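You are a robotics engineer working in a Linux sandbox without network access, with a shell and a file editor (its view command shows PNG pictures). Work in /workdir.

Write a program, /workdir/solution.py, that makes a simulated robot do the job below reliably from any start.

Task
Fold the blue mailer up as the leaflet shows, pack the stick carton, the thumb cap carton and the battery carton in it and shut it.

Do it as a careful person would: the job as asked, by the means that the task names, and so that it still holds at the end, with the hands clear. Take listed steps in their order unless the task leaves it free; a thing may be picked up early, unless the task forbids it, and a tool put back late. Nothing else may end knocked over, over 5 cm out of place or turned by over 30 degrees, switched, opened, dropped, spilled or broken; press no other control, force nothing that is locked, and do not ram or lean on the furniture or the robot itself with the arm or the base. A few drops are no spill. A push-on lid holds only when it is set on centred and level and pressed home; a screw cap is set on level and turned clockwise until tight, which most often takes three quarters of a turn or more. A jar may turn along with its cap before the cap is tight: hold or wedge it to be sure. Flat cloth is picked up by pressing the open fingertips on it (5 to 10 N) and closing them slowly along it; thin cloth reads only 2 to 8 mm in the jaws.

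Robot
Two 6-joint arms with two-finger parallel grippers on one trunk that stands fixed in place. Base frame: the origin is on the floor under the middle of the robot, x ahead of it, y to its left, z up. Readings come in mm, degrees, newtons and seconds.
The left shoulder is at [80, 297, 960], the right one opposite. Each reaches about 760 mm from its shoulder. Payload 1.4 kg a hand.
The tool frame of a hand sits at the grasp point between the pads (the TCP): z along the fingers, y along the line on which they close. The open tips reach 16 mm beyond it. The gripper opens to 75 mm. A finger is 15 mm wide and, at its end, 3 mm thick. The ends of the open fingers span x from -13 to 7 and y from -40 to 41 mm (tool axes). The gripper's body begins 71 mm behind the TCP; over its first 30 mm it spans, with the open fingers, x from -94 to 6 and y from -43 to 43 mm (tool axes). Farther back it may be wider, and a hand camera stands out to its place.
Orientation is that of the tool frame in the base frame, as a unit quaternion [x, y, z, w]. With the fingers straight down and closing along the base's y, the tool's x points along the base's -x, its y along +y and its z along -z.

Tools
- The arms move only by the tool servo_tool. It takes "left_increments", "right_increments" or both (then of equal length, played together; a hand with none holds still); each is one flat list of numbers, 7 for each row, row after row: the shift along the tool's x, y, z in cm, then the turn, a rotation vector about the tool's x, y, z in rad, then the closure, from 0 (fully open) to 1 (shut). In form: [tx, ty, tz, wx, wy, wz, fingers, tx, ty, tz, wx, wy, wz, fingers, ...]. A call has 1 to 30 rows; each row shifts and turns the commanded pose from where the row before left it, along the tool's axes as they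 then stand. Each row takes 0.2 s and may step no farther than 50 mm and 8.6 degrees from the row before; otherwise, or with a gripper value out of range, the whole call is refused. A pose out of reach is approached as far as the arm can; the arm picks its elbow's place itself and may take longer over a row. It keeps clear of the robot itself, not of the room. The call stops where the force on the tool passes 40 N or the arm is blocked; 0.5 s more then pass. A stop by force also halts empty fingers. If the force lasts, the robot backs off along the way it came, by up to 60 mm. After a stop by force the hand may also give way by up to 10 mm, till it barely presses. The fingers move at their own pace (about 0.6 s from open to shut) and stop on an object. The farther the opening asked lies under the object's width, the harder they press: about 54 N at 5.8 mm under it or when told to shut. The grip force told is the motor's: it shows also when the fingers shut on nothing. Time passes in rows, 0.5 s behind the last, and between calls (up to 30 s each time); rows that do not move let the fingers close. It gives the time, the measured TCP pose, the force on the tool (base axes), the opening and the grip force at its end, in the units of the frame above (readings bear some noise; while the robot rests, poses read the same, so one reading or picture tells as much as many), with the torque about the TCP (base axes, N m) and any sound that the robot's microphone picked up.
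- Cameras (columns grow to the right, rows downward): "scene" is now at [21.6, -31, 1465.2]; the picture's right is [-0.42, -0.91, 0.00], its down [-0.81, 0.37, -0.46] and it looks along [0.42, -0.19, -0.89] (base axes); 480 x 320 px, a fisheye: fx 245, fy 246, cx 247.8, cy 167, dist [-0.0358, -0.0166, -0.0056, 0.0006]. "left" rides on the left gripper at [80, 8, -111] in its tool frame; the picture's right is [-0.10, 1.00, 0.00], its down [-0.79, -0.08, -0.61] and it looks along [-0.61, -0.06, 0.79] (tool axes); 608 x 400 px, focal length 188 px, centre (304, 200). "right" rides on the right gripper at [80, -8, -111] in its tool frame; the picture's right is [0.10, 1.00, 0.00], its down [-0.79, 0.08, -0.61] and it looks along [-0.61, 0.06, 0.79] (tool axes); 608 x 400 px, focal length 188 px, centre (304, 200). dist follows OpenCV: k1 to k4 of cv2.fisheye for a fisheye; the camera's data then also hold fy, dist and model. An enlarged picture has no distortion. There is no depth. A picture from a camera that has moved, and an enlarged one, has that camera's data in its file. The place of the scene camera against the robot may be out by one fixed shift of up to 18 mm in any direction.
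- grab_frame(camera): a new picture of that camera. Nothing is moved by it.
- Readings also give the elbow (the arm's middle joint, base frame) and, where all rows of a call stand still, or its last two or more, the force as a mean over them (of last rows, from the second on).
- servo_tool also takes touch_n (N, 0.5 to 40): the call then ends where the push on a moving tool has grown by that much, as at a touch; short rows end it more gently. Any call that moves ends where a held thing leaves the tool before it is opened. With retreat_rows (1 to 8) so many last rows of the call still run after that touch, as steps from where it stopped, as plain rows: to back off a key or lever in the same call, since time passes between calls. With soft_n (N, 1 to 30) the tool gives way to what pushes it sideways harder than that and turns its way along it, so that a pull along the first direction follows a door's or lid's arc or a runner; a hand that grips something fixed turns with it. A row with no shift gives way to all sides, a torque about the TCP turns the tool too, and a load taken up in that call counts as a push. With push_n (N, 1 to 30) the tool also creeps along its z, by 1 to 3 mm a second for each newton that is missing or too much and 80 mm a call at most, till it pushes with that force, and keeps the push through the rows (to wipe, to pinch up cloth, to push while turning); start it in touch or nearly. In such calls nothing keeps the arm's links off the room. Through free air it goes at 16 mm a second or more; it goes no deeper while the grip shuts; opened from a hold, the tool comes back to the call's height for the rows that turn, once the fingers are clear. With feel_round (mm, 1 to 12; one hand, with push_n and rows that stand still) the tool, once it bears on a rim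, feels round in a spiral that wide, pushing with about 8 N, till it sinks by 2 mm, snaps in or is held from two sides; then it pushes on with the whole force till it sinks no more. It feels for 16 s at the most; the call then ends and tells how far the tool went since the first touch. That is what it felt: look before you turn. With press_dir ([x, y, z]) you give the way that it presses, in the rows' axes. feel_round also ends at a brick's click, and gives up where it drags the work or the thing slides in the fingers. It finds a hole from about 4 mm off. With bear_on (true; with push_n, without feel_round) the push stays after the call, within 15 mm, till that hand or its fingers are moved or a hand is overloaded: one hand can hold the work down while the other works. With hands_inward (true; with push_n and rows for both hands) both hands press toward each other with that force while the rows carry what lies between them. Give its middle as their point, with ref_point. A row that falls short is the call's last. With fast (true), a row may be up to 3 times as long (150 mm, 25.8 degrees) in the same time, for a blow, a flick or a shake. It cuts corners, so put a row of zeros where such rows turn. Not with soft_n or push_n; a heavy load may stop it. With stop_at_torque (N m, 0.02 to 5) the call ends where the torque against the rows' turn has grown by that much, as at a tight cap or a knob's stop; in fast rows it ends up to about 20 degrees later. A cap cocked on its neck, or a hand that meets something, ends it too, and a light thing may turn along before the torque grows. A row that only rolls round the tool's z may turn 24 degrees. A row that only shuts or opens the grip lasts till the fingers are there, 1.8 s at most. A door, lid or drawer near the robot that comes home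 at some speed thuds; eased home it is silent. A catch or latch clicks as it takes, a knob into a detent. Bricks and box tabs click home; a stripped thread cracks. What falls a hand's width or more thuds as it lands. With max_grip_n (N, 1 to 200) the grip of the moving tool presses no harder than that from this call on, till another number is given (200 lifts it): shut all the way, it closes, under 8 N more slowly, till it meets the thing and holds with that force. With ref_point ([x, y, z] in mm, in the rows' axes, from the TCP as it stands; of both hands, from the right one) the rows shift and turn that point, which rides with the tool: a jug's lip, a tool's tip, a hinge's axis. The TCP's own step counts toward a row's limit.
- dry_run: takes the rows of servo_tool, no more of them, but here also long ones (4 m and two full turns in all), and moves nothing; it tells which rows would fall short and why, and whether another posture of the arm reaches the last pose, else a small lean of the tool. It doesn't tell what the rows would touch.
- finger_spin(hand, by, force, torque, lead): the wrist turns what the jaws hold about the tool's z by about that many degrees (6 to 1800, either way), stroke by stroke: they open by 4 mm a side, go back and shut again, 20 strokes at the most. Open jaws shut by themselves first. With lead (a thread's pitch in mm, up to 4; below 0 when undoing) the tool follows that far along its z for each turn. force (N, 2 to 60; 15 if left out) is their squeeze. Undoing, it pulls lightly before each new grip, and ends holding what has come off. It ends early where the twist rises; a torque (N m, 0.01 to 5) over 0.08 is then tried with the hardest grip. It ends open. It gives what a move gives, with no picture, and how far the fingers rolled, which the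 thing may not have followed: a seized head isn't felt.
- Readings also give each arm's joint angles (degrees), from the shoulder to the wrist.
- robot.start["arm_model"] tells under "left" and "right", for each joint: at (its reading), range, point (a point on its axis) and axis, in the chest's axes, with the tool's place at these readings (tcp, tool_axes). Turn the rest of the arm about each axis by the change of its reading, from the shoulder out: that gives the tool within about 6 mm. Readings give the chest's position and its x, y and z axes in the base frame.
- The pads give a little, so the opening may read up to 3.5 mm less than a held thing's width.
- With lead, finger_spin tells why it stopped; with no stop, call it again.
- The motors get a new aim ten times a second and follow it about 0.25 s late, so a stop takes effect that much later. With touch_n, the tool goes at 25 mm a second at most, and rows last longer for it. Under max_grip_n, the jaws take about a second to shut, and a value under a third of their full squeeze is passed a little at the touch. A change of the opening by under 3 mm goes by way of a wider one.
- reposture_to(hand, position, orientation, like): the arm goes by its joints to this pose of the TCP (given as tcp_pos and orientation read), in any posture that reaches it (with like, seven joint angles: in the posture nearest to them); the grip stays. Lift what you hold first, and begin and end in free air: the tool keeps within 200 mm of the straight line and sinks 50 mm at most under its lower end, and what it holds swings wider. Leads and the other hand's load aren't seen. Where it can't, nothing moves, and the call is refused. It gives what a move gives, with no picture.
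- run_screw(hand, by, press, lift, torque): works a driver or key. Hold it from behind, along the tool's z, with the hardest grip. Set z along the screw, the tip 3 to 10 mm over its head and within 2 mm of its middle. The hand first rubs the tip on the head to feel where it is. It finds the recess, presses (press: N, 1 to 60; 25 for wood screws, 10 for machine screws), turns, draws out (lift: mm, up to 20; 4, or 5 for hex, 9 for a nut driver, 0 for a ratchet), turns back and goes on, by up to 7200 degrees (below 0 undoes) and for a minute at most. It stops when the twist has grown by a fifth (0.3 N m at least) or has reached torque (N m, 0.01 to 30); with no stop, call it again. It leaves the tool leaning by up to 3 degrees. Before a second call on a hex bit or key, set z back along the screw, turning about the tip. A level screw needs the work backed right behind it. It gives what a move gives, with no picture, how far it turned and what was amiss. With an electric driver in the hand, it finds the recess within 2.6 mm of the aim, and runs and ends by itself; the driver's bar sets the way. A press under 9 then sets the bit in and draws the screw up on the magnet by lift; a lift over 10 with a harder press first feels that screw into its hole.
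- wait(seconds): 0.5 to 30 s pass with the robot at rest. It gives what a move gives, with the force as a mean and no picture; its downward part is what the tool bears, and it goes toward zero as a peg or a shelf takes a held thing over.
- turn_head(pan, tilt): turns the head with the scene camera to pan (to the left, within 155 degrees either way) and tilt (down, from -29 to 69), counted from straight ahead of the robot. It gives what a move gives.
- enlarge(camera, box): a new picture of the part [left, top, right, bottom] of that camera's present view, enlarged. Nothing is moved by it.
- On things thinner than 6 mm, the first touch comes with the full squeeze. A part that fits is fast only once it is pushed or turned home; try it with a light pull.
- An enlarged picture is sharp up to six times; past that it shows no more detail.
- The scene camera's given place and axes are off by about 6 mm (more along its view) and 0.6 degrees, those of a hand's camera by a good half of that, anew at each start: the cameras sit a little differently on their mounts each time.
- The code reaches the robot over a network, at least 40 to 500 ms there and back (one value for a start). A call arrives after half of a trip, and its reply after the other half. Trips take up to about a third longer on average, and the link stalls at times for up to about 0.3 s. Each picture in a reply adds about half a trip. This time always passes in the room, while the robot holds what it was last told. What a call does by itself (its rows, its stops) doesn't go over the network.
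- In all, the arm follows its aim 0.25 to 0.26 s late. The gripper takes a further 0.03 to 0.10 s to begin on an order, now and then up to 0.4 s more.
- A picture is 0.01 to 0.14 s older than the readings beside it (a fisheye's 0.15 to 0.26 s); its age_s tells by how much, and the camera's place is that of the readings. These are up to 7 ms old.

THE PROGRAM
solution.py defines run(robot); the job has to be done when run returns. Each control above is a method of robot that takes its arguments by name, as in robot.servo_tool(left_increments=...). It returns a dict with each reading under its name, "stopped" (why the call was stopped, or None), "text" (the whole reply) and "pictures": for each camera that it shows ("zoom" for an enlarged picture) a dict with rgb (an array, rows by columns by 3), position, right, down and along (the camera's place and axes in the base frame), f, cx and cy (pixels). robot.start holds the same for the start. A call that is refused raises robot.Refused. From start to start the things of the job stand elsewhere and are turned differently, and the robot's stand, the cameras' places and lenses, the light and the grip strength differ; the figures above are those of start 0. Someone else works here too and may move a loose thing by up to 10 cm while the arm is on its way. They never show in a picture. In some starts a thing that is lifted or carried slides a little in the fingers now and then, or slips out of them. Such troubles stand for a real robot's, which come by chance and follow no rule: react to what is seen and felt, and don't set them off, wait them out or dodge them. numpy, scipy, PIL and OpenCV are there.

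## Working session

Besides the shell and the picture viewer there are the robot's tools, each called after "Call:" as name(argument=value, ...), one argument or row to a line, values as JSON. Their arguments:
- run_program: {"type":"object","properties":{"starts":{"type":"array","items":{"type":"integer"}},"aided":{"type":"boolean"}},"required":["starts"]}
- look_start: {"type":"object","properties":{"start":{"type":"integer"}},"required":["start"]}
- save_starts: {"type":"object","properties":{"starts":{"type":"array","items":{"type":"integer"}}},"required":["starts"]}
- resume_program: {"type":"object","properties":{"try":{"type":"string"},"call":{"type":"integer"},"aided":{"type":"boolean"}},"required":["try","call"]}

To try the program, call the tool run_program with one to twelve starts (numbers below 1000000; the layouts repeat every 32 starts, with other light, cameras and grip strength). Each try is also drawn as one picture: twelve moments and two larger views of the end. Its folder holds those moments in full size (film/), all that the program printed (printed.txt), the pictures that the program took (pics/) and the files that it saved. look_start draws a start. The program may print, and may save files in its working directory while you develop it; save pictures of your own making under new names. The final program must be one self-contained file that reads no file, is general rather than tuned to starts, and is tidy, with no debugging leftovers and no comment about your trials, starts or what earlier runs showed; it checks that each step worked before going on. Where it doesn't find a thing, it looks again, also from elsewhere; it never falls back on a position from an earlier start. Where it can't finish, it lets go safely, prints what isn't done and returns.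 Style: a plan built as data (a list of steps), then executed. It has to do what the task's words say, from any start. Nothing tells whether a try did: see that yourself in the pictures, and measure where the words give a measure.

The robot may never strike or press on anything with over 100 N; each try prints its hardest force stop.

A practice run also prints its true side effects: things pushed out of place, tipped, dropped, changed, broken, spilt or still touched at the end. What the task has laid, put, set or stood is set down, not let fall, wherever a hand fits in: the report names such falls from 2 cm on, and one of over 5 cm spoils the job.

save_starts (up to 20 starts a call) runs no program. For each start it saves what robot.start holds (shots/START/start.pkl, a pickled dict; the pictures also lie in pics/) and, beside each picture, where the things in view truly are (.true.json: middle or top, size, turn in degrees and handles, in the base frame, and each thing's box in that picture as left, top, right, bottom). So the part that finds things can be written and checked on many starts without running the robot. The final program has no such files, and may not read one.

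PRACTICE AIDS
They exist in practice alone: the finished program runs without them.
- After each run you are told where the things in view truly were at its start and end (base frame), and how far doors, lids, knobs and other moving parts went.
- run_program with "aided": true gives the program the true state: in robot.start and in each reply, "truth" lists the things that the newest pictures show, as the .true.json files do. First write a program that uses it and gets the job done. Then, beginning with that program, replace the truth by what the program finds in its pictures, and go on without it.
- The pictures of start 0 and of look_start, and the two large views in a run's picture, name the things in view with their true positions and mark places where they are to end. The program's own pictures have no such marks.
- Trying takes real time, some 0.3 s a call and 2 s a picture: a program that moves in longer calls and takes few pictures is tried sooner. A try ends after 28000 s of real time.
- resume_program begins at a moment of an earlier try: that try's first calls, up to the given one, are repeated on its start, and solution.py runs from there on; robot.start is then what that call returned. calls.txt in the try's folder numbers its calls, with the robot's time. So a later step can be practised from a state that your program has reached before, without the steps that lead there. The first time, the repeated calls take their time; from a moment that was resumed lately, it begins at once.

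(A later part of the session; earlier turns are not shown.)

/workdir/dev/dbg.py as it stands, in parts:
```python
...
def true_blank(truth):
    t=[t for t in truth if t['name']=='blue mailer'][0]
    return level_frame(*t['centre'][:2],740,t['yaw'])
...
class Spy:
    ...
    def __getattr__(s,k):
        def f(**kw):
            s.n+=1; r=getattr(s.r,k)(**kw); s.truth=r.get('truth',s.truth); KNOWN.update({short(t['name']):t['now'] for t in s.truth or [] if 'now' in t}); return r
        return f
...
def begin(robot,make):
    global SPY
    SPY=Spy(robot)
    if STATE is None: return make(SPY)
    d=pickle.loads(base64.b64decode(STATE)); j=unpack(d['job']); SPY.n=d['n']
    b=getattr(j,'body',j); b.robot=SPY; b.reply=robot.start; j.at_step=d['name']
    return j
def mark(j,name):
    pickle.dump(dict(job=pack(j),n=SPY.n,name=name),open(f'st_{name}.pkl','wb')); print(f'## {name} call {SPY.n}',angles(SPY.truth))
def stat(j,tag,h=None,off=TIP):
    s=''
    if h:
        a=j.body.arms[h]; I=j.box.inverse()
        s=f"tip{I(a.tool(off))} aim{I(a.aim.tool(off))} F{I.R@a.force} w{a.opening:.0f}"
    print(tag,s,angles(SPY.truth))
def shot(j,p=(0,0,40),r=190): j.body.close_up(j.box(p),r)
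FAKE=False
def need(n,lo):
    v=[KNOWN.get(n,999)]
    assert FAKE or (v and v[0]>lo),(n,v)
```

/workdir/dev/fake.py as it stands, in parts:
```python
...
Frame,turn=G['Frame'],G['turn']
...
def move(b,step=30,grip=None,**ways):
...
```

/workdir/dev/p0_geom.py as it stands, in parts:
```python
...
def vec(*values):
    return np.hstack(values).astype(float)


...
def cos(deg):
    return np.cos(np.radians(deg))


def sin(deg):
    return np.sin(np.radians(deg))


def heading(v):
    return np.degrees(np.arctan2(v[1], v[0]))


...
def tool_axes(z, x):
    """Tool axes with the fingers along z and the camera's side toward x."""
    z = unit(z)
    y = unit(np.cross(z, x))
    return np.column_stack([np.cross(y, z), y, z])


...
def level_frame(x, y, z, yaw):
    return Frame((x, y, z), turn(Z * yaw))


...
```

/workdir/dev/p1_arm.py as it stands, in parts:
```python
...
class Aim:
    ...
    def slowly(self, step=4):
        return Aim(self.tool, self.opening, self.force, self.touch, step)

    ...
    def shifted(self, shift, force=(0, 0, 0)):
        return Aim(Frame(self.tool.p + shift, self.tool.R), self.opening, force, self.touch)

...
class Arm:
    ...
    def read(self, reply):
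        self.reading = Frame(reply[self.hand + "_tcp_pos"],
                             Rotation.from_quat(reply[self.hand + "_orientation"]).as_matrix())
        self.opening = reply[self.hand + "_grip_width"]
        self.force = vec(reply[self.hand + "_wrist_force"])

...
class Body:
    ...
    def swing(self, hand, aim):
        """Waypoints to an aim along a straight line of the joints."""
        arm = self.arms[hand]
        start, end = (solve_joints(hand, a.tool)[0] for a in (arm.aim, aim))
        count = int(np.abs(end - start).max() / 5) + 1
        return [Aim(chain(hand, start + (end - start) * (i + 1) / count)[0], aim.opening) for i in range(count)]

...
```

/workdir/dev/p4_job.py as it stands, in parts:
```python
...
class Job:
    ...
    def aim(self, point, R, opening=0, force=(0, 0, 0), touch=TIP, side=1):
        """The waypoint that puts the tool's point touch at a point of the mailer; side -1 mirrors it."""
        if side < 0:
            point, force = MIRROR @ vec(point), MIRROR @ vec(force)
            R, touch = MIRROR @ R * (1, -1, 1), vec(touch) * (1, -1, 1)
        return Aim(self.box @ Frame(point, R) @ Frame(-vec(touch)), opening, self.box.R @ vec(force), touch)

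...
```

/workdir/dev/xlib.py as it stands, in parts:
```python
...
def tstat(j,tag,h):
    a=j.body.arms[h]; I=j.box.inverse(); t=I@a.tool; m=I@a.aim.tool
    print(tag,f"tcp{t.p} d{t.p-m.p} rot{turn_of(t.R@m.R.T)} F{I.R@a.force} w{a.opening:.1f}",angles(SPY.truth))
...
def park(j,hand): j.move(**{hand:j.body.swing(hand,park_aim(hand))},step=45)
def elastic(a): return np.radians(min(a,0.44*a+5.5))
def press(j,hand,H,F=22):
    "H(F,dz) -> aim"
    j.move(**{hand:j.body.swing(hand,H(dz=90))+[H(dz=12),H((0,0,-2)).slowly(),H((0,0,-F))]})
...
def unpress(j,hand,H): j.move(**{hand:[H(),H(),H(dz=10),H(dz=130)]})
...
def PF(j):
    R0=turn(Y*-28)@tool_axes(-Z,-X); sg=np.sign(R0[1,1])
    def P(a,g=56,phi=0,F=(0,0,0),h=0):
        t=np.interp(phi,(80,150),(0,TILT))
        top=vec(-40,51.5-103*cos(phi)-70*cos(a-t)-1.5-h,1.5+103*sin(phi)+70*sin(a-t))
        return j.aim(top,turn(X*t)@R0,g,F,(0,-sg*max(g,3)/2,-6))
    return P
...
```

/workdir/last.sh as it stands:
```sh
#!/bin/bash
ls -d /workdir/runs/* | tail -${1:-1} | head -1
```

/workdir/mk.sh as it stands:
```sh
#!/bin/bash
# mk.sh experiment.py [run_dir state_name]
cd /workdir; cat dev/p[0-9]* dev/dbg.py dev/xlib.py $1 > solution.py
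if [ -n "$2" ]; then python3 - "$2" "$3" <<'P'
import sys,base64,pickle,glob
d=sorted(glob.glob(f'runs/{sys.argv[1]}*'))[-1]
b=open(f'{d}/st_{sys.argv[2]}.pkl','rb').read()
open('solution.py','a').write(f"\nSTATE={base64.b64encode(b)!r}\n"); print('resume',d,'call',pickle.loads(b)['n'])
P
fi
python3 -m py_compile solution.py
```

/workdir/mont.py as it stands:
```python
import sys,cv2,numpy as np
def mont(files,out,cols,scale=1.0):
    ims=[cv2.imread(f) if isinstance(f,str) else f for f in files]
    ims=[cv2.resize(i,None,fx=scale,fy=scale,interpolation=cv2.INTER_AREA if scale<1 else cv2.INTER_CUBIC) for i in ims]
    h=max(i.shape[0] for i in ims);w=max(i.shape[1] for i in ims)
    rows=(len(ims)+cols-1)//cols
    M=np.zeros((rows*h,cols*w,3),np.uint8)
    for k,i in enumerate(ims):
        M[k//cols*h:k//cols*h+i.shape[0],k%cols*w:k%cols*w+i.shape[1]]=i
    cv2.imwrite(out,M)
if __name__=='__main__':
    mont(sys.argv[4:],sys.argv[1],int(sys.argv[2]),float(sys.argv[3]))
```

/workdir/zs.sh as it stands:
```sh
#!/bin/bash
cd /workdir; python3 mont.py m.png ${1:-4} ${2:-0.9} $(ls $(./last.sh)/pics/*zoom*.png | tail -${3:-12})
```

Call:
resume_program(
  try="048_start11",
  call=91,
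  aided=true,
)

```text
start 11: the program ran to its end; ended at 218 s after 8 calls; force stops 0; side effects: spares box front is still touched; spares box left front ear is still touched; picture: runs/049_start11/film.png
truly, at the start (base frame, mm): blue mailer middle [407.0, 59.0, 741.0], turned -83.0 degrees; stick carton middle [381.0, -243.0, 748.0], turned 163.0 degrees; blue mailer inside top [411.0, 59.0, 743.0], turned -83.0 degrees; thumb cap carton middle [583.0, -174.0, 748.0], turned 2.0 degrees; battery carton middle [354.0, -139.0, 748.0], turned -106.0 degrees; blue mailer front wall middle [321.0, 48.0, 741.0], turned to 0.0 degrees (shut 90.0, open 0.0); blue mailer right front ear middle [336.0, -59.0, 741.0], turned to -0.0 degrees (shut 90.0, open 0.0); blue mailer left front ear middle [308.0, 155.0, 741.0], turned to -0.0 degrees (shut 90.0, open 0.0); blue mailer right inner wall middle [432.0, -140.0, 741.0], turned to -0.0 degrees (shut 90.0, open 0.0); blue mailer right wall top middle [428.0, -103.0, 741.0], turned to -0.0 degrees (shut 90.0, open 0.0); blue mailer right outer wall middle [423.0, -64.0, 741.0], turned to -0.0 degrees (shut 90.0, open 0.0); blue mailer left outer wall middle [391.0, 182.0, 741.0], turned to -0.0 degrees (shut 90.0, open 0.0); blue mailer left wall top middle [386.0, 220.0, 741.0], turned to -0.0 degrees (shut 90.0, open 0.0); blue mailer back wall middle [493.0, 70.0, 741.0], turned to -0.0 degrees (shut 90.0, open 0.0); blue mailer right back ear middle [505.0, -37.0, 741.0], turned to 0.0 degrees (shut 90.0, open 0.0); blue mailer left inner wall middle [381.0, 258.0, 741.0], turned to -0.0 degrees (shut 90.0, open 0.0)
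truly, at the end (base frame, mm): blue mailer middle [404.0, 61.0, 742.0], turned -81.0 degrees; stick carton middle [381.0, -243.0, 748.0], turned 163.0 degrees; blue mailer inside top [408.0, 61.0, 743.0], turned -81.0 degrees; thumb cap carton middle [583.0, -174.0, 748.0], turned 2.0 degrees; battery carton middle [498.0, -280.0, 748.0], turned -179.0 degrees; blue mailer left front ear middle [334.0, 158.0, 776.0], turned to -6.4 degrees (shut 90.0, open 0.0); blue mailer right wall top middle [417.0, -23.0, 814.0], turned to 69.5 degrees (shut 90.0, open 0.0); blue mailer front wall middle [353.0, 53.0, 777.0], turned to 90.5 degrees (shut 90.0, open 0.0); blue mailer left outer wall middle [384.0, 183.0, 742.0], turned to 0.2 degrees (shut 90.0, open 0.0); blue mailer right inner wall middle [416.0, -20.0, 780.0], turned to 109.2 degrees (shut 90.0, open 0.0); blue mailer right outer wall middle [417.0, -27.0, 777.0], turned to 89.9 degrees (shut 90.0, open 0.0); blue mailer right front ear middle [389.0, -28.0, 775.0], turned to 89.5 degrees (shut 90.0, open 0.0); blue mailer left wall top middle [378.0, 221.0, 742.0], turned to 0.0 degrees (shut 90.0, open 0.0); blue mailer left inner wall middle [372.0, 259.0, 742.0], turned to 0.0 degrees (shut 90.0, open 0.0); blue mailer left back ear middle [471.0, 180.0, 742.0], turned to 0.2 degrees (shut 90.0, open 0.0); blue mailer back wall middle [490.0, 74.0, 742.0], turned to -0.1 degrees (shut 90.0, open 0.0)
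truly, parts that move: blue mailer front wall turns from 90 (shut) to 0 (open) degrees: 0 at the start, 0 to 91.4 on the way, 90.5 at the end; blue mailer right front ear turns from 90 (shut) to 0 (open) degrees: -0 at the start, -23.1 to 150.3 on the way, 89.5 at the end; blue mailer left front ear turns from 90 (shut) to 0 (open) degrees: -0 at the start, -23.1 to -0 on the way, -6.4 at the end; blue mailer right inner wall turns from 90 (shut) to 0 (open) degrees: -0 at the start, -0 to 110.9 on the way, 109.2 at the end; blue mailer right wall top turns from 90 (shut) to 0 (open) degrees: -0 at the start, -0 to 99.6 on the way, 69.5 at the end; blue mailer right outer wall turns from 90 (shut) to 0 (open) degrees: -0 at the start, -0 to 90.4 on the way, 89.9 at the end; blue mailer left outer wall turns from 90 (shut) to 0 (open) degrees: -0 at the start, -0 to 0.2 on the way, 0.2 at the end; blue mailer left wall top turns from 90 (shut) to 0 (open) degrees: -0 at the start, -0 to -0 on the way, 0 at the end
deep tcp[71.9 -8.8 26.6] d[-0.8 -2.8 -0.3] rot[-0.4 -0.1 -0.1] F[ 1.9 -0.6  2.8] w33.8 M(403,60,741) -81 t0 FW=90 LFE=-6 RFE=90 RIW=59 ROW=90 RWT=100
30 tcp[85.4 -7.1 29.1] d[ 2.7 -1.1  2.3] rot[-0.3  0.1 -0.4] F[-1.4  1.9  0.5] w9.1 M(403,61,741) -81 t0 FW=90 LFE=-6 RFE=90 RIW=111 ROW=90 RWT=69
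    [] 17.0
54 tcp[85.8 -7.1 29. ] d[ 2.1 -1.1  2.1] rot[-0.3  0.  -0.4] F[-0.4  1.5  0.3] w8.4 M(403,61,741) -81 t0 FW=90 LFE=-6 RFE=90 RIW=111 ROW=90 RWT=69
    [] 34.1
open tcp[85.7 -7.  29. ] d[ 1.  -1.   2.1] rot[-0.3  0.  -0.3] F[-1.1  1.3 -0.9] w29.6 M(404,61,742) -81 t0 FW=90 LFE=-6 RFE=90 RIW=110 ROW=90 RWT=69
    [] 0.1
again tcp[85.8 -6.1 29. ] d[ 1.1 -0.1  2.2] rot[-0.1 -0.  -0.3] F[-1.4  1.6 -0.2] w8.4 M(404,61,742) -81 t0 FW=90 LFE=-6 RFE=90 RIW=110 ROW=90 RWT=70
    [] 53.1
open tcp[86.2 -6.8 28. ] d[ 1.5 -0.8  1.2] rot[-0.1  0.1 -0.2] F[-1.1  0.7  0.3] w30.4 M(404,61,742) -81 t0 FW=90 LFE=-6 RFE=90 RIW=109 ROW=90 RWT=70
    [] 0.0
away tcp[ 86.8  -7.2 144. ] d[ 2.1 -1.2 -0.8] rot[-0.3  0.2 -0. ] F[ 0.7 -1.  -2.1] w30.4 M(404,61,742) -81 t0 FW=90 LFE=-6 RFE=90 RIW=109 ROW=90 RWT=70
## locked call 99 M(404,61,742) -81 t0 FW=90 LFE=-6 RFE=90 RIW=109 ROW=90 RWT=70
```

```bash
cd /workdir; ls runs/049*/ ; tail -12 runs/049*/calls.txt | cut -c1-300; grep -il click runs/049*/*.txt; ./zs.sh 1 1.5 1
```

```text
calls.txt
film
film.png
pics
printed.txt
solution.py
st_locked.pkl
88 205.0 s servo_tool
89 205.1 s enlarge
90 207.1 s servo_tool
91 207.2 s enlarge
92 208.3 s servo_tool
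93 210.3 s servo_tool
94 211.7 s servo_tool
95 212.9 s servo_tool
96 214.8 s servo_tool
97 216.3 s servo_tool
98 217.7 s servo_tool
99 217.8 s enlarge
```

View /workdir/m.png

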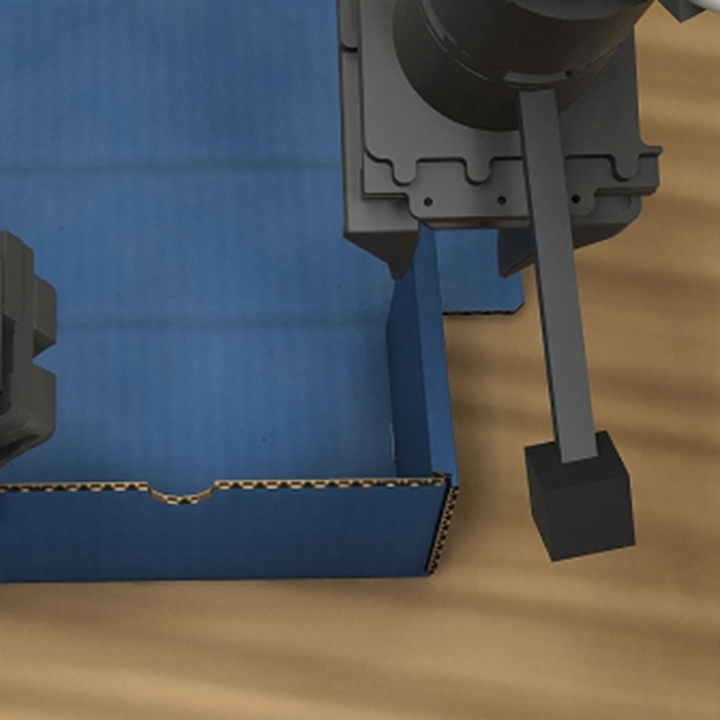

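```bash
cd /workdir
python3 - <<'P'
s=open('dev/dbg.py').read()
s=s.replace("r=getattr(s.r,k)(**kw); s.truth","r=getattr(s.r,k)(**kw); [print('   >>',l) for l in r.get('text','').splitlines() if k=='servo_tool' and not l.startswith(('left','right','chest','head','time'))]; s.truth")
open('dev/dbg.py','w').write(s)
P
cat > dev/x14.py <<'P'
def run(robot):
    j=begin(robot,Job); b=j.body; s=1; h='right'; mv=lambda w,**k:j.move(**{h:w},**k)
    T=lambda F=0,dz=0: j.aim((85,0,74+dz),turn(Y*8)@tool_axes(-Z,X),30,(0,0,-F),(0,0,16))
    mv(b.swing(h,T(dz=50))+[T(dz=12),T(2).slowly(),T(5),T(5)]); shot(j,(70,0,50),120); stat(j,'5',h)
    for F in(10,20): mv([T(F)]*2); stat(j,str(F),h)
    mv([T(),T(),T(dz=20)]); shot(j,(70,0,50),120); stat(j,'off',h); mark(j,'seated')
    mv([T(2).slowly(),T(15)])
    def P(a,F,g=0): return j.aim(vec(-68,-51.5-44.5*cos(a),1.5+44.5*sin(a)),turn(X*(90-a))@turn(Y*-40)@tool_axes(-Z,-X),g,F)
    for a,f in((85,2),(78,4),(70,6)):
        j.move(left=[P(a,(0,-f,-3))]*2); tstat(j,f'out {a}','left')
    j.move(left=[P(80,(0,0,0))]+[P(80,(0,0,0),40)]*3); shot(j); tstat(j,'let go','left')
P
./mk.sh dev/x14.py 049 locked; python3 dev/fake.py | grep -E '!!|##|choose'
```

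```text
resume runs/049_start11 call 99
## seated {'rm': 24, 'rc': 99}
```

Call:
resume_program(
  try="049_start11",
  call=99,
  aided=true,
)

```text
start 11: the program ran to its end; ended at 236 s after 12 calls; force stops 0; side effects: spares box right roll is still touched; picture: runs/050_start11/film.png
truly, at the start (base frame, mm): blue mailer middle [407.0, 59.0, 741.0], turned -83.0 degrees; stick carton middle [381.0, -243.0, 748.0], turned 163.0 degrees; blue mailer inside top [411.0, 59.0, 743.0], turned -83.0 degrees; thumb cap carton middle [583.0, -174.0, 748.0], turned 2.0 degrees; battery carton middle [354.0, -139.0, 748.0], turned -106.0 degrees; blue mailer front wall middle [321.0, 48.0, 741.0], turned to 0.0 degrees (shut 90.0, open 0.0); blue mailer right front ear middle [336.0, -59.0, 741.0], turned to -0.0 degrees (shut 90.0, open 0.0); blue mailer left front ear middle [308.0, 155.0, 741.0], turned to -0.0 degrees (shut 90.0, open 0.0); blue mailer right inner wall middle [432.0, -140.0, 741.0], turned to -0.0 degrees (shut 90.0, open 0.0); blue mailer right wall top middle [428.0, -103.0, 741.0], turned to -0.0 degrees (shut 90.0, open 0.0); blue mailer right outer wall middle [423.0, -64.0, 741.0], turned to -0.0 degrees (shut 90.0, open 0.0); blue mailer left outer wall middle [391.0, 182.0, 741.0], turned to -0.0 degrees (shut 90.0, open 0.0); blue mailer left wall top middle [386.0, 220.0, 741.0], turned to -0.0 degrees (shut 90.0, open 0.0); blue mailer back wall middle [493.0, 70.0, 741.0], turned to -0.0 degrees (shut 90.0, open 0.0); blue mailer right back ear middle [505.0, -37.0, 741.0], turned to 0.0 degrees (shut 90.0, open 0.0); blue mailer left inner wall middle [381.0, 258.0, 741.0], turned to -0.0 degrees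 (shut 90.0, open 0.0)
truly, at the end (base frame, mm): blue mailer middle [397.0, 63.0, 742.0], turned -78.0 degrees; stick carton middle [381.0, -243.0, 748.0], turned 163.0 degrees; blue mailer inside top [401.0, 64.0, 743.0], turned -78.0 degrees; thumb cap carton middle [583.0, -174.0, 748.0], turned 2.0 degrees; blue mailer right wall top middle [415.0, -20.0, 814.0], turned to 70.5 degrees (shut 90.0, open 0.0); blue mailer left front ear middle [312.0, 154.0, 774.0], turned to -15.0 degrees (shut 90.0, open 0.0); blue mailer right inner wall middle [414.0, -16.0, 780.0], turned to 107.4 degrees (shut 90.0, open 0.0); blue mailer right outer wall middle [416.0, -23.0, 777.0], turned to 89.6 degrees (shut 90.0, open 0.0); blue mailer right front ear middle [381.0, -27.0, 779.0], turned to 89.4 degrees (shut 90.0, open 0.0); blue mailer front wall middle [340.0, 51.0, 776.0], turned to 79.5 degrees (shut 90.0, open 0.0); blue mailer left outer wall middle [371.0, 185.0, 742.0], turned to 0.6 degrees (shut 90.0, open 0.0); blue mailer left wall top middle [362.0, 223.0, 743.0], turned to 0.0 degrees (shut 90.0, open 0.0); blue mailer right back ear middle [503.0, -24.0, 742.0], turned to 0.5 degrees (shut 90.0, open 0.0); blue mailer left inner wall middle [354.0, 260.0, 743.0], turned to 0.0 degrees (shut 90.0, open 0.0); blue mailer left back ear middle [458.0, 187.0, 742.0], turned to 0.2 degrees (shut 90.0, open 0.0); blue mailer back wall middle [482.0, 82.0, 742.0], turned to 0.0 degrees (shut 90.0, open 0.0)
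truly, parts that move: blue mailer front wall turns from 90 (shut) to 0 (open) degrees: 0 at the start, 0 to 90.5 on the way, 79.5 at the end; blue mailer right front ear turns from 90 (shut) to 0 (open) degrees: -0 at the start, -0 to 90 on the way, 89.4 at the end; blue mailer left front ear turns from 90 (shut) to 0 (open) degrees: -0 at the start, -15 to -0 on the way, -15 at the end; blue mailer right inner wall turns from 90 (shut) to 0 (open) degrees: -0 at the start, -0 to 110.9 on the way, 107.4 at the end; blue mailer right wall top turns from 90 (shut) to 0 (open) degrees: -0 at the start, -0 to 99.6 on the way, 70.5 at the end; blue mailer right outer wall turns from 90 (shut) to 0 (open) degrees: -0 at the start, -0 to 90.3 on the way, 89.6 at the end; blue mailer left outer wall turns from 90 (shut) to 0 (open) degrees: -0 at the start, -0 to 0.7 on the way, 0.6 at the end; blue mailer left wall top turns from 90 (shut) to 0 (open) degrees: -0 at the start, -0 to -0 on the way, 0 at the end
5 tip[85.6 -3.3 75. ] aim[85.  0. 74.] F[0.2 1.6 8.3] w30 M(404,61,741) -81 t0 FW=90 LFE=-6 RFE=90 RIW=109 ROW=90 RWT=70
10 tip[85.8 -3.6 74. ] aim[85.  0. 74.] F[-1.1  1.1 12.9] w30 M(404,61,741) -81 t0 FW=90 LFE=-6 RFE=90 RIW=108 ROW=90 RWT=70
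20 tip[85.8 -4.1 71.8] aim[85.  0. 74.] F[-0.2  0.3 21.2] w30 M(404,61,741) -81 t0 FW=90 LFE=-6 RFE=90 RIW=108 ROW=90 RWT=70
off tip[85.8 -2.8 91.9] aim[85.  0. 94.] F[-2.6  3.6 -0.7] w30 M(404,60,742) -81 t0 FW=90 LFE=-6 RFE=90 RIW=109 ROW=90 RWT=70
## seated call 105 M(404,60,742) -81 t0 FW=90 LFE=-6 RFE=90 RIW=109 ROW=90 RWT=70
out 85 tcp[-76.4 -56.   54.7] d[ 1.9  0.4 -3.3] rot[ 0.4  0.  -0.5] F[1.3 3.6 0.6] w2.3 M(404,60,741) -81 t0 FW=85 LFE=-7 RFE=89 RIW=108 ROW=90 RWT=70
out 78 tcp[-76.9 -66.2  53.7] d[ 1.4 -2.9 -3.3] rot[-1.3 -0.4  1. ] F[ 4.4  6.4 -0.7] w2.3 M(400,62,741) -79 t0 FW=80 LFE=-7 RFE=89 RIW=108 ROW=90 RWT=71
out 70 tcp[-75.8 -76.9  52.5] d[ 2.5 -6.  -2.4] rot[-3.7 -1.5  2.6] F[3.2 7.4 4.3] w2.7 M(396,63,745) -77 t4 FW=80 LFE=-9 LOW=1 RFE=89 RIW=108 ROW=90 RWT=71
let go tcp[-78.6 -63.7  53.7] d[-0.3 -2.3 -3.7] rot[-0.4 -0.   0.1] F[-0.6 -1.3  0.7] w39.5 M(397,63,742) -78 t0 FW=80 LFE=-15 LOW=1 RFE=89 RIW=107 ROW=90 RWT=70
```

```bash
cd /workdir
sed -n '/^def HB/,/^def back_wall/p' runs/044_start11/solution.py; cat runs/044*/printed.txt | head -30; echo; cat runs/046*/printed.txt | head -40
```

```text
grip 35.3
hold tip[55.1 97.4 -0.2] aim[ 52.1 103.    6.8] F[ 2.  -1.8 22.5] w20 M(406,57,742) -83 t0 
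up tip[-28.3 -22.9  55.3] aim[-29.7 -25.   52.1] F[-2.2 -5.6  1.2] w57 M(406,57,744) -83 t3 BW=3 FW=88
pinch tcp[-36.1 -50.   68. ] d[1.1 1.5 1.8] rot[ 0.9 -0.3 -0.6] F[ 2.4 -0.   0.6] w2.7 M(406,57,743) -83 t2 BW=2 FW=88
lifted tcp[-34.9  60.5 167.1] d[ 2.3 -8.9 -0.5] rot[-1.6 -0.1 -0.7] F[ 0.1 -7.1 -0.7] w2.7 M(459,64,793) -83 t92 BW=92 FW=1 RLW=1 ROW=1
relaxed tcp[-33.9 -13.2 146.6] d[3.2 1.5 1.5] rot[ 0.9 -0.4 -1.1] F[1.7 2.8 1.4] w2.7 M(426,60,783) -83 t53 BW=52 FW=37 RLW=1 ROW=1
free tcp[-34.3 -14.1 146.5] d[2.9 0.6 1.4] rot[ 0.7 -0.4 -1. ] F[ 0.6  2.4 -0.2] w2.7 M(426,60,783) -83 t52 BW=52 FW=37 RLW=1 ROW=1
down tcp[-35.5 -49.6  64.6] d[ 1.7  1.9 -1.6] rot[ 0.6 -0.4 -0. ] F[-0.5 -1.6  2.3] w2.7 M(385,60,742) -92 t0 BW=38 FW=89 RLW=1 ROW=1
hold tip[148.9  -3.8   3.8] aim[144.5   0.    5.5] F[ 2.3 -2.6 16.4] w74 M(385,60,742) -92 t0 BW=38 FW=89 RWT=1
hold tip[-146.3   -5.9    3.2] aim[-144.5    0.     5.5] F[-1.3 -2.6 28.1] w73 M(385,60,742) -92 t0 LWT=1 RWT=1
## tilted call 73 M(385,60,742) -92 t0 LWT=2 RWT=1
under tip[ 67.7 109.1  37.6] aim[45.  95.6 36.6] F[9.3 2.3 1.3] w0 M(385,60,749) -92 t5 BW=42 LFE=2 LOW=4 LWT=2 RBE=1 RLW=-2 RWT=1
to 70 tip[63.8 92.  57.4] aim[45.  77.7 51.6] F[10.6  2.9  3.3] w0 M(386,61,754) -92 t7 BW=56 LBE=-2 LFE=3 LOW=5 LWT=3 Lid=-4 RBE=11 RLW=-5 RWT=1
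to 110 tip[62.3 52.8 46.5] aim[45.  39.2 56.6] F[7.4 2.6 1.3] w0 M(382,62,759) -93 t10 BW=87 LBE=-8 LFE=3 LLW=-4 LOW=7 LWT=4 RBE=7 RLW=-11 ROW=-1 RWT=1
to 155 tip[79.3 39.1 20.2] aim[45.   2.9 29.7] F[14.2  9.8  8.6] w0 M(375,64,759) -96 t10 BW=87 LBE=-10 LFE=4 LLW=-6 LOW=8 LWT=3 RBE=22 RLW=-8 ROW=-4 RWT=1
   miss 6.7
   miss 4.9
   miss 3.4
trim tip[82.6 37.6 16.4] aim[45.   2.9 29.7] F[13.5  8.7  9. ] w0 M(375,64,757) -96 t9 BW=87 LBE=-10 LFE=4 LOW=8 LWT=3 RBE=22 RLW=-9 ROW=-4 RWT=1
free tip[194.3 -21.7  94.2] aim[195.  -20.5  95.3] F[ 0.   2.  -1.7] w0 M(374,63,742) -96 t0 LBE=-2 LFE=1 LWT=3 RBE=9
## bw call 87 M(374,63,742) -96 t0 LBE=-2 LFE=1 LWT=3 RBE=9
at tip[  22.2 -118.4   23.8] aim[  20.  -115.8   25.7] F[ 1.4 -2.8  1.2] w0 M(375,63,742) -96 t0 FW=36 LBE=-2 LFE=1 LLW=-1 LWT=3
to 90 tip[ 24.6 -53.2  54.7] aim[ 20.  -56.   56.5] F[ 2.8 -3.1  1. ] w0 M(376,62,742) -95 t0 BW=41 FW=88 LBE=-2 LFE=1 LWT=3
to 155 tip[ 32.9 -21.1  26.5] aim[20.  -3.6 28.8] F[ 4.8 -6.3 14.4] w0 M(377,62,741) -95 t0 BW=41 FW=140 LBE=-2 LFE=-6 LWT=3 RBE=9 RFE=-6
   miss 5.3
   miss 4.1
   miss 3.4
trim tip[ 32.7 -19.6  24.5] aim[20.  -3.6 28.8] F[ 3.2 -3.3 15.2] w0 M(377,62,741) -95 t0 BW=41 FW=144 LBE=-2 LFE=-14 LWT=3 RBE=9 RFE=-14
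free tip[ 21.3 -75.3 135.2] aim[ 20.  -75.7 134.6] F[-0.2 -0.  -2.3] w0 M(377,62,742) -95 t0 BW=41 FW=81 LBE=-2 LFE=-2 LLW=-1 LWT=3 RFE=-2
## fw call 98 M(377,62,742) -95 t0 BW=41 FW=81 LBE=-2 LFE=-2 LLW=-1 LWT=3 RFE=-2

grip 35.3
   miss [-7.9  1.1 -0. ] [-0.  -3.4 -0. ]
   miss [-2.   0.3 -0. ] [-0.5 -0.5 -0. ]
drag tip[-105.6    0.4    5.6] aim[-102.     0.4    4.2] F[-1.1 -4.6  9. ] w30 M(397,56,741) -92 t0 FW=31
drag tip[105.1   2.    5.3] aim[105.   -7.2   4.2] F[-1.   5.5  4.9] w30 M(397,56,741) -92 t0 FW=31
dragged  M(397,56,742) -92 t0 FW=31
## dragged call 62 M(397,56,742) -92 t0 FW=31
lead [-45.9 -30.3 -80.5]
hold tip[ 59.5 196.8   1.8] aim[ 56.8 201.4   5.9] F[ 2.1 -3.3 16.3] w12 M(397,56,742) -92 t0 
up tip[-28.6 -23.6  55. ] aim[-29.7 -25.   52.1] F[-1.3 -5.6  1.1] w56 M(397,56,742) -92 t0 FW=90
pinch tcp[-36.4 -49.5  68.3] d[0.8 2.  2.1] rot[ 0.2 -0.1  0.1] F[-0.7 -0.4  1. ] w2.7 M(397,57,742) -92 t0 FW=90
## caught call 67 M(397,57,742) -92 t0 FW=90
phi 60 tcp[-43.5 -21.1 138.5] d[ -6.3 -21.1 -16.9] rot[-5.2  1.7 -1.1] F[-0.7 -5.2  1. ] w2.7 M(410,63,788) -94 t29 BW=13 FW=68 Lid=16 RLW=2
phi 110 tcp[-46.9   8.7 129.8] d[ -9.7 -74.2 -33.1] rot[-18.2   3.6  -1.5] F[ -1.8 -10.1   2.9] w2.7 M(426,67,783) -96 t28 BW=16 FW=80 Lid=11 RBE=1 RLW=2
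phi 155 tcp[-49.1  41.1  67.9] d[-11.9 -94.7 -41.4] rot[-21.9   4.2  -2.1] F[-1.2 -8.5  5. ] w3.0 M(463,65,744) -98 t2 FW=108 RBE=2 RLW=2
relaxed tcp[-39.1  39.7 154.8] d[ -1.9 -18.9 -14.1] rot[-4.2  1.2 -2.1] F[ 0.9  1.3 -1.8] w2.7 M(473,55,798) -95 t35 BW=12 FW=59 Lid=22 RBE=1 RLW=2 ROW=1
free tcp[-36.6  46.5 155.6] d[  0.5 -12.1 -13.3] rot[-3.   0.5 -1.3] F[ 0.4  1.9 -0.9] w2.7 M(487,52,806) -93 t27 BW=8 FW=65 RBE=1
down tcp[-38.6 -48.4  67.4] d[-1.4  3.1  1.1] rot[ 1.1  0.5 -0.1] F[-0.4 -0.6  6.8] w2.7 M(391,61,741) -93 t0 BW=2 FW=89 RBE=1
## bw call 80 M(402,59,743) -92 t2 BW=2 FW=42 RBE=1
Traceback (most recent call last):
  File "solution.py", line 791, in run
    tilt_base(j); done('bw'); need('BW',70)
                              ~~~~^^^^^^^^^
  File "solution.py", line 578, in need
    assert FAKE or (v and v[0]>lo),(n,v)
           ^^^^^^^^^^^^^^^^^^^^^^^
AssertionError: ('BW', [1.5])
```

```bash
cd /workdir; grep -n "^def " runs/044_start11/solution.py | tail -14; sed -n '/^def tilt_base/,/^def [a-z_]*(j,s/p' runs/044_start11/solution.py | cut -c1-260
```

```text
665:def park(j,hand): j.move(**{hand:j.body.swing(hand,park_aim(hand))},step=45)
666:def elastic(a): return np.radians(min(a,0.44*a+5.5))
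667:def press(j,hand,H,F=22):
670:def hand_of(s): return 'right' if s>0 else 'left'
671:def HS(j,s): return lambda F=(0,0,0),dz=0: j.aim((150,0,3+dz),turn(Y*34)@tool_axes(-Z,X),74,F,(6,0,15),s)
672:def unpress(j,hand,H): j.move(**{hand:[H(),H(),H(dz=10),H(dz=130)]})
673:def trim(j,hand,A,way,tries=3,most=6):
680:def carry(j,a,b_,w=36,hand='right'):
687:def tilt_base(j):
707:def back_wall(j,s):
722:def front_wall(j,s):
737:def ear(j,s,e,top=155):
754:def front_ear(j,s,top=155):
762:def run(robot):
def tilt_base(j):
    b=j.body
    park(j,'left'); carry(j,(354,-139,-106),(500,-280,0)); HB=lambda F=(0,0,0),dz=0: j.aim((58,103,3+dz),turn(Y*33)@tool_axes(-Z,X),20,F,(7,0,16))
    press(j,'right',HB); stat(j,'hold','right')
    R0=turn(Y*-28)@tool_axes(-Z,-X); sg=np.sign(R0[1,1])
    def P(a,g=56,phi=0,F=(0,0,0),h=0):
        top=vec(-40,51.5-103*cos(phi)-70*cos(a)-1.5-h,1.5+103*sin(phi)+70*sin(a))
        return j.aim(top,R0,g,F,(0,-sg*max(g,3)/2,-6))
    j.move(left=b.swing('left',P(24,h=10).shifted(Z*60))+[P(24,h=10),P(24).slowly()]+[P(25,F=(0,2,0)),P(28,F=(0,4,0))]+[P(a,F=(0,4,0)) for a in range(30,91,4)]); stat(j,'up','left')
    j.move(left=[P(90,g,F=(0,3,0)) for g in (40,30,20,10,0,0,0)]); tstat(j,'pinch','left'); assert b.arms['left'].opening>1 or FAKE
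    def force(phi):
        return vec(0,sin(phi),cos(phi))*(0.5+0.28*(elastic(phi)+np.radians(np.interp(phi,(0,50,90),(-42,8,25))))/0.103)
    j.move(left=[P(90,0,p,force(p)) for p in range(5,101,5)]); shot(j,(0,30,60),190); tstat(j,'lifted','left')
    j.move(left=[P(90,0,p,force(p)*(p-50)/50) for p in range(95,49,-5)]); tstat(j,'relaxed','left')
    j.move(right=[HB(),HB(),HB(dz=8),HB(dz=8).shifted(j.box.R@vec(60,0,30)),HB(dz=8).shifted(j.box.R@vec(120,0,130))]); tstat(j,'free','left')
    j.box=level_frame(380,57,740,-93)
    j.move(left=[P(90,0,p,(0,0,-2*(50-p)/50)) for p in range(45,-1,-5)]+[P(90,0,0,(0,0,-3))]); shot(j); tstat(j,'down','left')
    j.box=true_blank(SPY.truth); press(j,'right',HS(j,1),12); stat(j,'hold','right')
    j.move(left=[P(90,50)]*2+[P(a) for a in (80,70,60,50,40)]+[P(40,h=8),P(40,h=8).shifted(Z*100)]); shot(j)
    press(j,'left',HS(j,-1),25); stat(j,'hold','left'); unpress(j,'right',HS(j,1))
def back_wall(j,s):
```

```bash
cd /workdir; cat > dev/x15.py <<'P'
def HB(j): return lambda F=(0,0,0),dz=0: j.aim((58,106,3+dz),turn(Y*33)@tool_axes(-Z,X),14,F,(7,0,16))
TILT=-4
def catch(j):
    b=j.body; P=PF(j)
    press(j,'right',HB(j),20); stat(j,'hold','right')
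    j.move(left=b.swing('left',P(24,h=10).shifted(Z*60))+[P(24,h=10),P(24).slowly()]+[P(25,F=(0,2,0)),P(28,F=(0,4,0))]+[P(a,F=(0,4,0)) for a in range(30,91,4)]); stat(j,'up','left')
    j.move(left=[P(90,g,F=(0,3,0)) for g in (40,30,20,10,0,0,0)]); tstat(j,'pinch','left'); assert b.arms['left'].opening>1 or FAKE
def bforce(phi,k=1,N=0):
    n=vec(0,sin(phi),cos(phi)); u=vec(0,-cos(phi),sin(phi))
    Fn=0.5+0.28*(elastic(phi)+np.radians(np.interp(phi,(0,50,90,150),(-42,8,25,45))))/0.103+np.interp(phi,(130,155),(0,4))
    return n*Fn*k-u*N
def tilt1(j):
    b=j.body; P=PF(j); H=HB(j)
    j.move(left=[P(90,0,p,bforce(p,1,np.interp(p,(70,95),(0,14)))) for p in range(5,96,5)]); shot(j,(0,30,60),190); tstat(j,'lifted','left')
    j.move(right=[H(),H(),H(dz=8),H(dz=8).shifted(j.box.R@vec(60,15,30)),H(dz=8).shifted(j.box.R@vec(210,10,130))]); tstat(j,'free','left')
    j.move(right=[H(dz=8).shifted(j.box.R@vec(290,-20,200))]); shot(j,(0,30,60),190)
def tilt2(j):
    b=j.body; P=PF(j)
    N=lambda p:np.interp(p,(95,125,150),(14,10,8))
    for lo,hi in((100,120),(125,140),(145,155)):
        j.move(left=[P(90,0,p,bforce(p,1,N(p))) for p in range(lo,hi+1,5)]); shot(j,(0,70,60),190); tstat(j,f'phi {hi}','left')
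    j.move(left=[P(90,0,p,bforce(p,np.interp(p,(90,155),(0,1)),4)) for p in range(150,89,-5)]); tstat(j,'relaxed','left')
    j.box=level_frame(390,57,740,-93)
    j.move(left=[P(90,0,p,(0,0,-2)) for p in range(85,-1,-5)]+[P(90,0,0,(0,0,-10))]); shot(j); tstat(j,'down','left')
def run(robot):
    j=begin(robot,Job); b=j.body
    def done(n): j.box=level_frame(*true_blank(SPY.truth).p,heading(true_blank(SPY.truth).R[:,0])); mark(j,n); j.at_step=n
    if j.at_step=='dragged':
        park(j,'left'); catch(j); tilt1(j); mark(j,'t95'); j.at_step='t95'
    if j.at_step=='t95':
        tilt2(j); done('bw'); need('BW',70)
P
./mk.sh dev/x15.py 046 dragged; python3 dev/fake.py | grep -E '!!|##|choose'
```

```text
resume runs/046_start11 call 62
   !! right margin 2 chest 294 at [350.8  86.  228.2] q [ -9.  34.  63.  86.  55. -94.]
## t95 {'lm': 12, 'lc': 76, 'rm': 2, 'rc': 99}
   !! left margin 3 chest 302 at [-37.2 134.3 132.2] q [ 20.  70.  31.  83.  64. -69.]
   !! left margin 1 chest 307 at [-37.2 140.1 125. ] q [ 20.  75.  22.  87.  64. -69.]
   !! left margin -3 chest 308 at [-37.2 145.2 117.4] q [ 19.  81.  14.  91.  64. -69.]
   !! left margin -2 chest 309 at [-37.2 149.4 109.5] q [ 19.  82.  14.  90.  64. -69.]
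   !! left margin 0 chest 322 at [-37.2 145.2 117.4] q [ 19.  77.  15.  87.  64. -70.]
   !! left margin 1 chest 320 at [-37.2 140.1 125. ] q [ 20.  72.  22.  84.  64. -69.]
   !! left margin 3 chest 315 at [-37.2 134.3 132.2] q [ 20.  67.  31.  80.  64. -69.]
## bw {'lm': -3, 'lc': 99}
```

```bash
cd /workdir; python3 - <<'P'
s=open('dev/x15.py').read()
s=s.replace("def run(robot):","""def place(j,goal):
    P=PF(j); start=j.box; w=[P(90,0).shifted(Z*8)]
    j.box=goal; w+=[P(90,0).shifted(Z*8).slowly(12),P(90,0,0,(0,0,-3)).slowly()]
    j.move(left=w); stat(j,'placed','left')
    if not FAKE: j.box=true_blank(SPY.truth)
def run(robot):""")
s=s.replace("catch(j); tilt1(j)","catch(j); unpress(j,'right',HB(j)); place(j,level_frame(350,80,740,-90)); press(j,'right',HB(j),20); tilt1(j)")
s=s.replace("vec(290,-20,200)","vec(290,-60,170)")
open('dev/x15.py','w').write(s)
P
./mk.sh dev/x15.py 046 dragged; python3 dev/fake.py | grep -E '!!|##|choose'
```

```text
resume runs/046_start11 call 62
## t95 {'lm': 12, 'lc': 73, 'rm': 17, 'rc': 99}
## bw {'lm': 22, 'lc': 99}
```

Call:
resume_program(
  try="046_start11",
  call=62,
  aided=true,
)

```text
start 11: the program crashed; ended at 220 s after 22 calls; force stops 0; side effects: spares box front is still touched; picture: runs/051_start11/film.png
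truly, at the start (base frame, mm): blue mailer middle [407.0, 59.0, 741.0], turned -83.0 degrees; stick carton middle [381.0, -243.0, 748.0], turned 163.0 degrees; blue mailer inside top [411.0, 59.0, 743.0], turned -83.0 degrees; thumb cap carton middle [583.0, -174.0, 748.0], turned 2.0 degrees; battery carton middle [354.0, -139.0, 748.0], turned -106.0 degrees; blue mailer front wall middle [321.0, 48.0, 741.0], turned to 0.0 degrees (shut 90.0, open 0.0); blue mailer right front ear middle [336.0, -59.0, 741.0], turned to -0.0 degrees (shut 90.0, open 0.0); blue mailer left front ear middle [308.0, 155.0, 741.0], turned to -0.0 degrees (shut 90.0, open 0.0); blue mailer right inner wall middle [432.0, -140.0, 741.0], turned to -0.0 degrees (shut 90.0, open 0.0); blue mailer right wall top middle [428.0, -103.0, 741.0], turned to -0.0 degrees (shut 90.0, open 0.0); blue mailer right outer wall middle [423.0, -64.0, 741.0], turned to -0.0 degrees (shut 90.0, open 0.0); blue mailer left outer wall middle [391.0, 182.0, 741.0], turned to -0.0 degrees (shut 90.0, open 0.0); blue mailer left wall top middle [386.0, 220.0, 741.0], turned to -0.0 degrees (shut 90.0, open 0.0); blue mailer back wall middle [493.0, 70.0, 741.0], turned to -0.0 degrees (shut 90.0, open 0.0); blue mailer right back ear middle [505.0, -37.0, 741.0], turned to 0.0 degrees (shut 90.0, open 0.0); blue mailer left inner wall middle [381.0, 258.0, 741.0], turned to -0.0 degrees (shut 90.0, open 0.0)
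truly, at the end (base frame, mm): blue mailer middle [394.0, 61.0, 741.0], turned -93.0 degrees; stick carton middle [381.0, -243.0, 748.0], turned 163.0 degrees; blue mailer inside top [398.0, 61.0, 743.0], turned -93.0 degrees; thumb cap carton middle [583.0, -174.0, 748.0], turned 2.0 degrees; battery carton middle [499.0, -279.0, 748.0], turned 178.0 degrees; blue mailer front wall middle [342.0, 63.0, 777.0], turned to 89.5 degrees (shut 90.0, open 0.0); blue mailer left front ear middle [347.0, 171.0, 775.0], turned to 0.0 degrees (shut 90.0, open 0.0); blue mailer left outer wall middle [400.0, 185.0, 742.0], turned to 0.1 degrees (shut 90.0, open 0.0); blue mailer right front ear middle [337.0, -44.0, 776.0], turned to -0.8 degrees (shut 90.0, open 0.0); blue mailer back wall middle [478.0, 57.0, 755.0], turned to 23.0 degrees (shut 90.0, open 0.0); blue mailer left wall top middle [401.0, 224.0, 742.0], turned to 0.1 degrees (shut 90.0, open 0.0); blue mailer left back ear middle [482.0, 165.0, 755.0], turned to 0.1 degrees (shut 90.0, open 0.0); blue mailer right outer wall middle [388.0, -63.0, 742.0], turned to 0.6 degrees (shut 90.0, open 0.0); blue mailer left inner wall middle [403.0, 261.0, 742.0], turned to -0.0 degrees (shut 90.0, open 0.0); blue mailer right back ear middle [472.0, -51.0, 755.0], turned to 1.4 degrees (shut 90.0, open 0.0); blue mailer right wall top middle [387.0, -102.0, 742.0], turned to 0.3 degrees (shut 90.0, open 0.0)
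truly, parts that move: blue mailer front wall turns from 90 (shut) to 0 (open) degrees: 0 at the start, 0 to 102.8 on the way, 89.5 at the end; blue mailer right front ear turns from 90 (shut) to 0 (open) degrees: -0 at the start, -0.8 to -0 on the way, -0.8 at the end; blue mailer left front ear turns from 90 (shut) to 0 (open) degrees: -0 at the start, -0 to -0 on the way, 0 at the end; blue mailer right inner wall turns from 90 (shut) to 0 (open) degrees: -0 at the start, -0 to 0.1 on the way, 0.1 at the end; blue mailer right wall top turns from 90 (shut) to 0 (open) degrees: -0 at the start, -0 to 0.4 on the way, 0.3 at the end; blue mailer right outer wall turns from 90 (shut) to 0 (open) degrees: -0 at the start, -0 to 2.4 on the way, 0.6 at the end; blue mailer left outer wall turns from 90 (shut) to 0 (open) degrees: -0 at the start, -0 to 0.1 on the way, 0.1 at the end; blue mailer left wall top turns from 90 (shut) to 0 (open) degrees: -0 at the start, -0 to 0.1 on the way, 0.1 at the end
hold tip[ 56.5 100.4   0.7] aim[ 52.1 106.    6.8] F[ 0.6 -1.5 23.3] w14 M(397,56,742) -92 t0 
up tip[-28.7 -23.5  54.8] aim[-29.7 -25.   52.1] F[-1.1 -4.8  1.1] w56 M(397,56,742) -92 t0 FW=90
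pinch tcp[-36.4 -49.9  67.8] d[0.8 1.6 1.6] rot[ 0.2 -0.1  0.1] F[0.4 0.3 0.7] w2.7 M(397,56,742) -92 t0 FW=90
placed tip[-27.3 -46.3  52.4] aim[-29.7 -51.5  52.1] F[-0.4  0.6  7.4] w3 M(358,79,741) -90 t0 FW=88
lifted tcp[-38.3  11.7 146.4] d[ -1.2 -49.8 -22.3] rot[-13.    0.6   0.1] F[ 0.4 -7.2  6.4] w2.7 M(379,79,783) -90 t54 BW=53 FW=53 RLW=1 ROW=1
free tcp[-48.2  52.7 135. ] d[-11.   -8.8 -33.7] rot[-3.3  3.2 -0.5] F[-0.2 -3.4  0.9] w2.7 M(446,94,778) -91 t37 BW=36 FW=58 ROW=2
## t95 call 75 M(447,94,778) -91 t36 BW=35 FW=58 RBE=1 ROW=2
phi 120 tcp[-45.7  84.3 120.8] d[ -8.5 -21.2 -34.5] rot[-6.2  2.6 -0.6] F[-1.8 -6.6  0.3] w2.7 M(477,91,770) -91 t29 BW=28 FW=70 RBE=2 RFE=-1 ROW=2
phi 140 tcp[-43.8  96.   99. ] d[ -6.6 -38.2 -33.2] rot[-10.3   2.6  -0.4] F[-2.2 -6.4  2.5] w2.7 M(486,88,759) -91 t17 BW=18 FW=87 RBE=1 RFE=-1 ROW=2
phi 155 tcp[-41.6 111.4  70.2] d[ -4.5 -38.  -39.3] rot[-9.7  2.3 -0.7] F[-0.2 -6.5  0.8] w2.7 M(505,85,744) -91 t2 BW=17 FW=103 Lid=-2 RBE=1 RFE=-1 ROW=1
relaxed tcp[-41.3  47.5 156.8] d[ -4.1  -4.7 -12.4] rot[-1.8  1.8  0. ] F[-0.1  4.2  0. ] w2.7 M(445,88,797) -90 t39 BW=32 FW=54 RFE=-1 ROW=1
down tcp[-39.2 -49.9  66.4] d[-2.1  1.6  0.2] rot[ 0.5  0.7 -0. ] F[-0.8 -0.1 14.2] w2.7 M(394,61,741) -93 t0 BW=23 FW=90 RBE=1 RFE=-1 ROW=1
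## bw call 84 M(394,61,741) -93 t0 BW=23 FW=90 RBE=1 RFE=-1 ROW=1
Traceback (most recent call last):
  File "solution.py", line 844, in run
    tilt2(j); done('bw'); need('BW',70)
                          ~~~~^^^^^^^^^
  File "solution.py", line 578, in need
    assert FAKE or (v and v[0]>lo),(n,v)
           ^^^^^^^^^^^^^^^^^^^^^^^
AssertionError: ('BW', [23.0])
```

```bash
cd /workdir
python3 - <<'P'
s=open('dev/x15.py').read()
a=s.index('def tilt1'); b=s.index('def place')
s=s[:a]+'''def HW(j): return lambda F=(0,0,0),dz=0: j.aim((58,116,3+dz),turn(X*1.5)@turn(Y*30)@tool_axes(-Z,X),75,F,(7,37.5,16))
def tilt1(j):
    b=j.body; P=PF(j); H=HW(j)
    j.move(left=[P(90,0,p,bforce(p)) for p in range(5,101,5)]); tstat(j,'100','left')
    j.move(left=[P(90,0,p,bforce(p)) for p in range(105,121,5)]); shot(j,(0,60,60),190); tstat(j,'120','left')
    j.move(left=[P(90,0,120,bforce(120,1,8))]*2); tstat(j,'N','left')
    j.move(right=[H(),H(),H(dz=8),H(dz=8).shifted(j.box.R@vec(50,45,20)),H(dz=8).shifted(j.box.R@vec(180,55,120))]); tstat(j,'free','left')
    j.move(right=[H(dz=8).shifted(j.box.R@vec(290,-60,170))]); shot(j,(0,30,60),190)
def tilt2(j):
    b=j.body; P=PF(j)
    N=lambda p:np.interp(p,(120,150),(8,6))
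    for lo,hi in((125,140),(145,155)):
        j.move(left=[P(90,0,p,bforce(p,1,N(p))) for p in range(lo,hi+1,5)]); shot(j,(0,70,60),190); tstat(j,f'phi {hi}','left')
    j.move(left=[P(90,0,p,bforce(p,np.interp(p,(90,155),(0,1)),2)) for p in range(150,89,-5)]); tstat(j,'relaxed','left')
    j.box=level_frame(390,57,740,-93)
    j.move(left=[P(90,0,p) for p in range(85,-1,-5)]+[P(90,0,0,(0,0,-10))]); shot(j); tstat(j,'down','left')
'''+s[b:]
s=s.replace("press(j,'right',HB(j),20); tilt1(j); mark(j,'t95'); j.at_step='t95'","mark(j,'placed'); j.at_step='placed'\n    if j.at_step=='placed':\n        press(j,'right',HW(j),22); stat(j,'hold','right',(7,37.5,16)); tilt1(j); mark(j,'t95'); j.at_step='t95'")
open('dev/x15.py','w').write(s)
P
./mk.sh dev/x15.py 046 dragged; python3 dev/fake.py | grep -E '!!|##|choose|hold'
```

```text
resume runs/046_start11 call 62
hold tip[ 52.2 105.9   6.6] aim[ 52.1 106.    6.8] F[0. 0. 0.] w14 M(397,56,740) -92 t0 
## placed {'lm': 12, 'lc': 73, 'rm': 18, 'rc': 99}
hold tip[ 58.1 115.9   2.8] aim[ 58. 116.   3.] F[0. 0. 0.] w75 M(350,80,740) -90 t0 
## t95 {'rm': 9, 'rc': 99, 'lm': 27, 'lc': 81}
## bw {'lm': 24, 'lc': 99}
```

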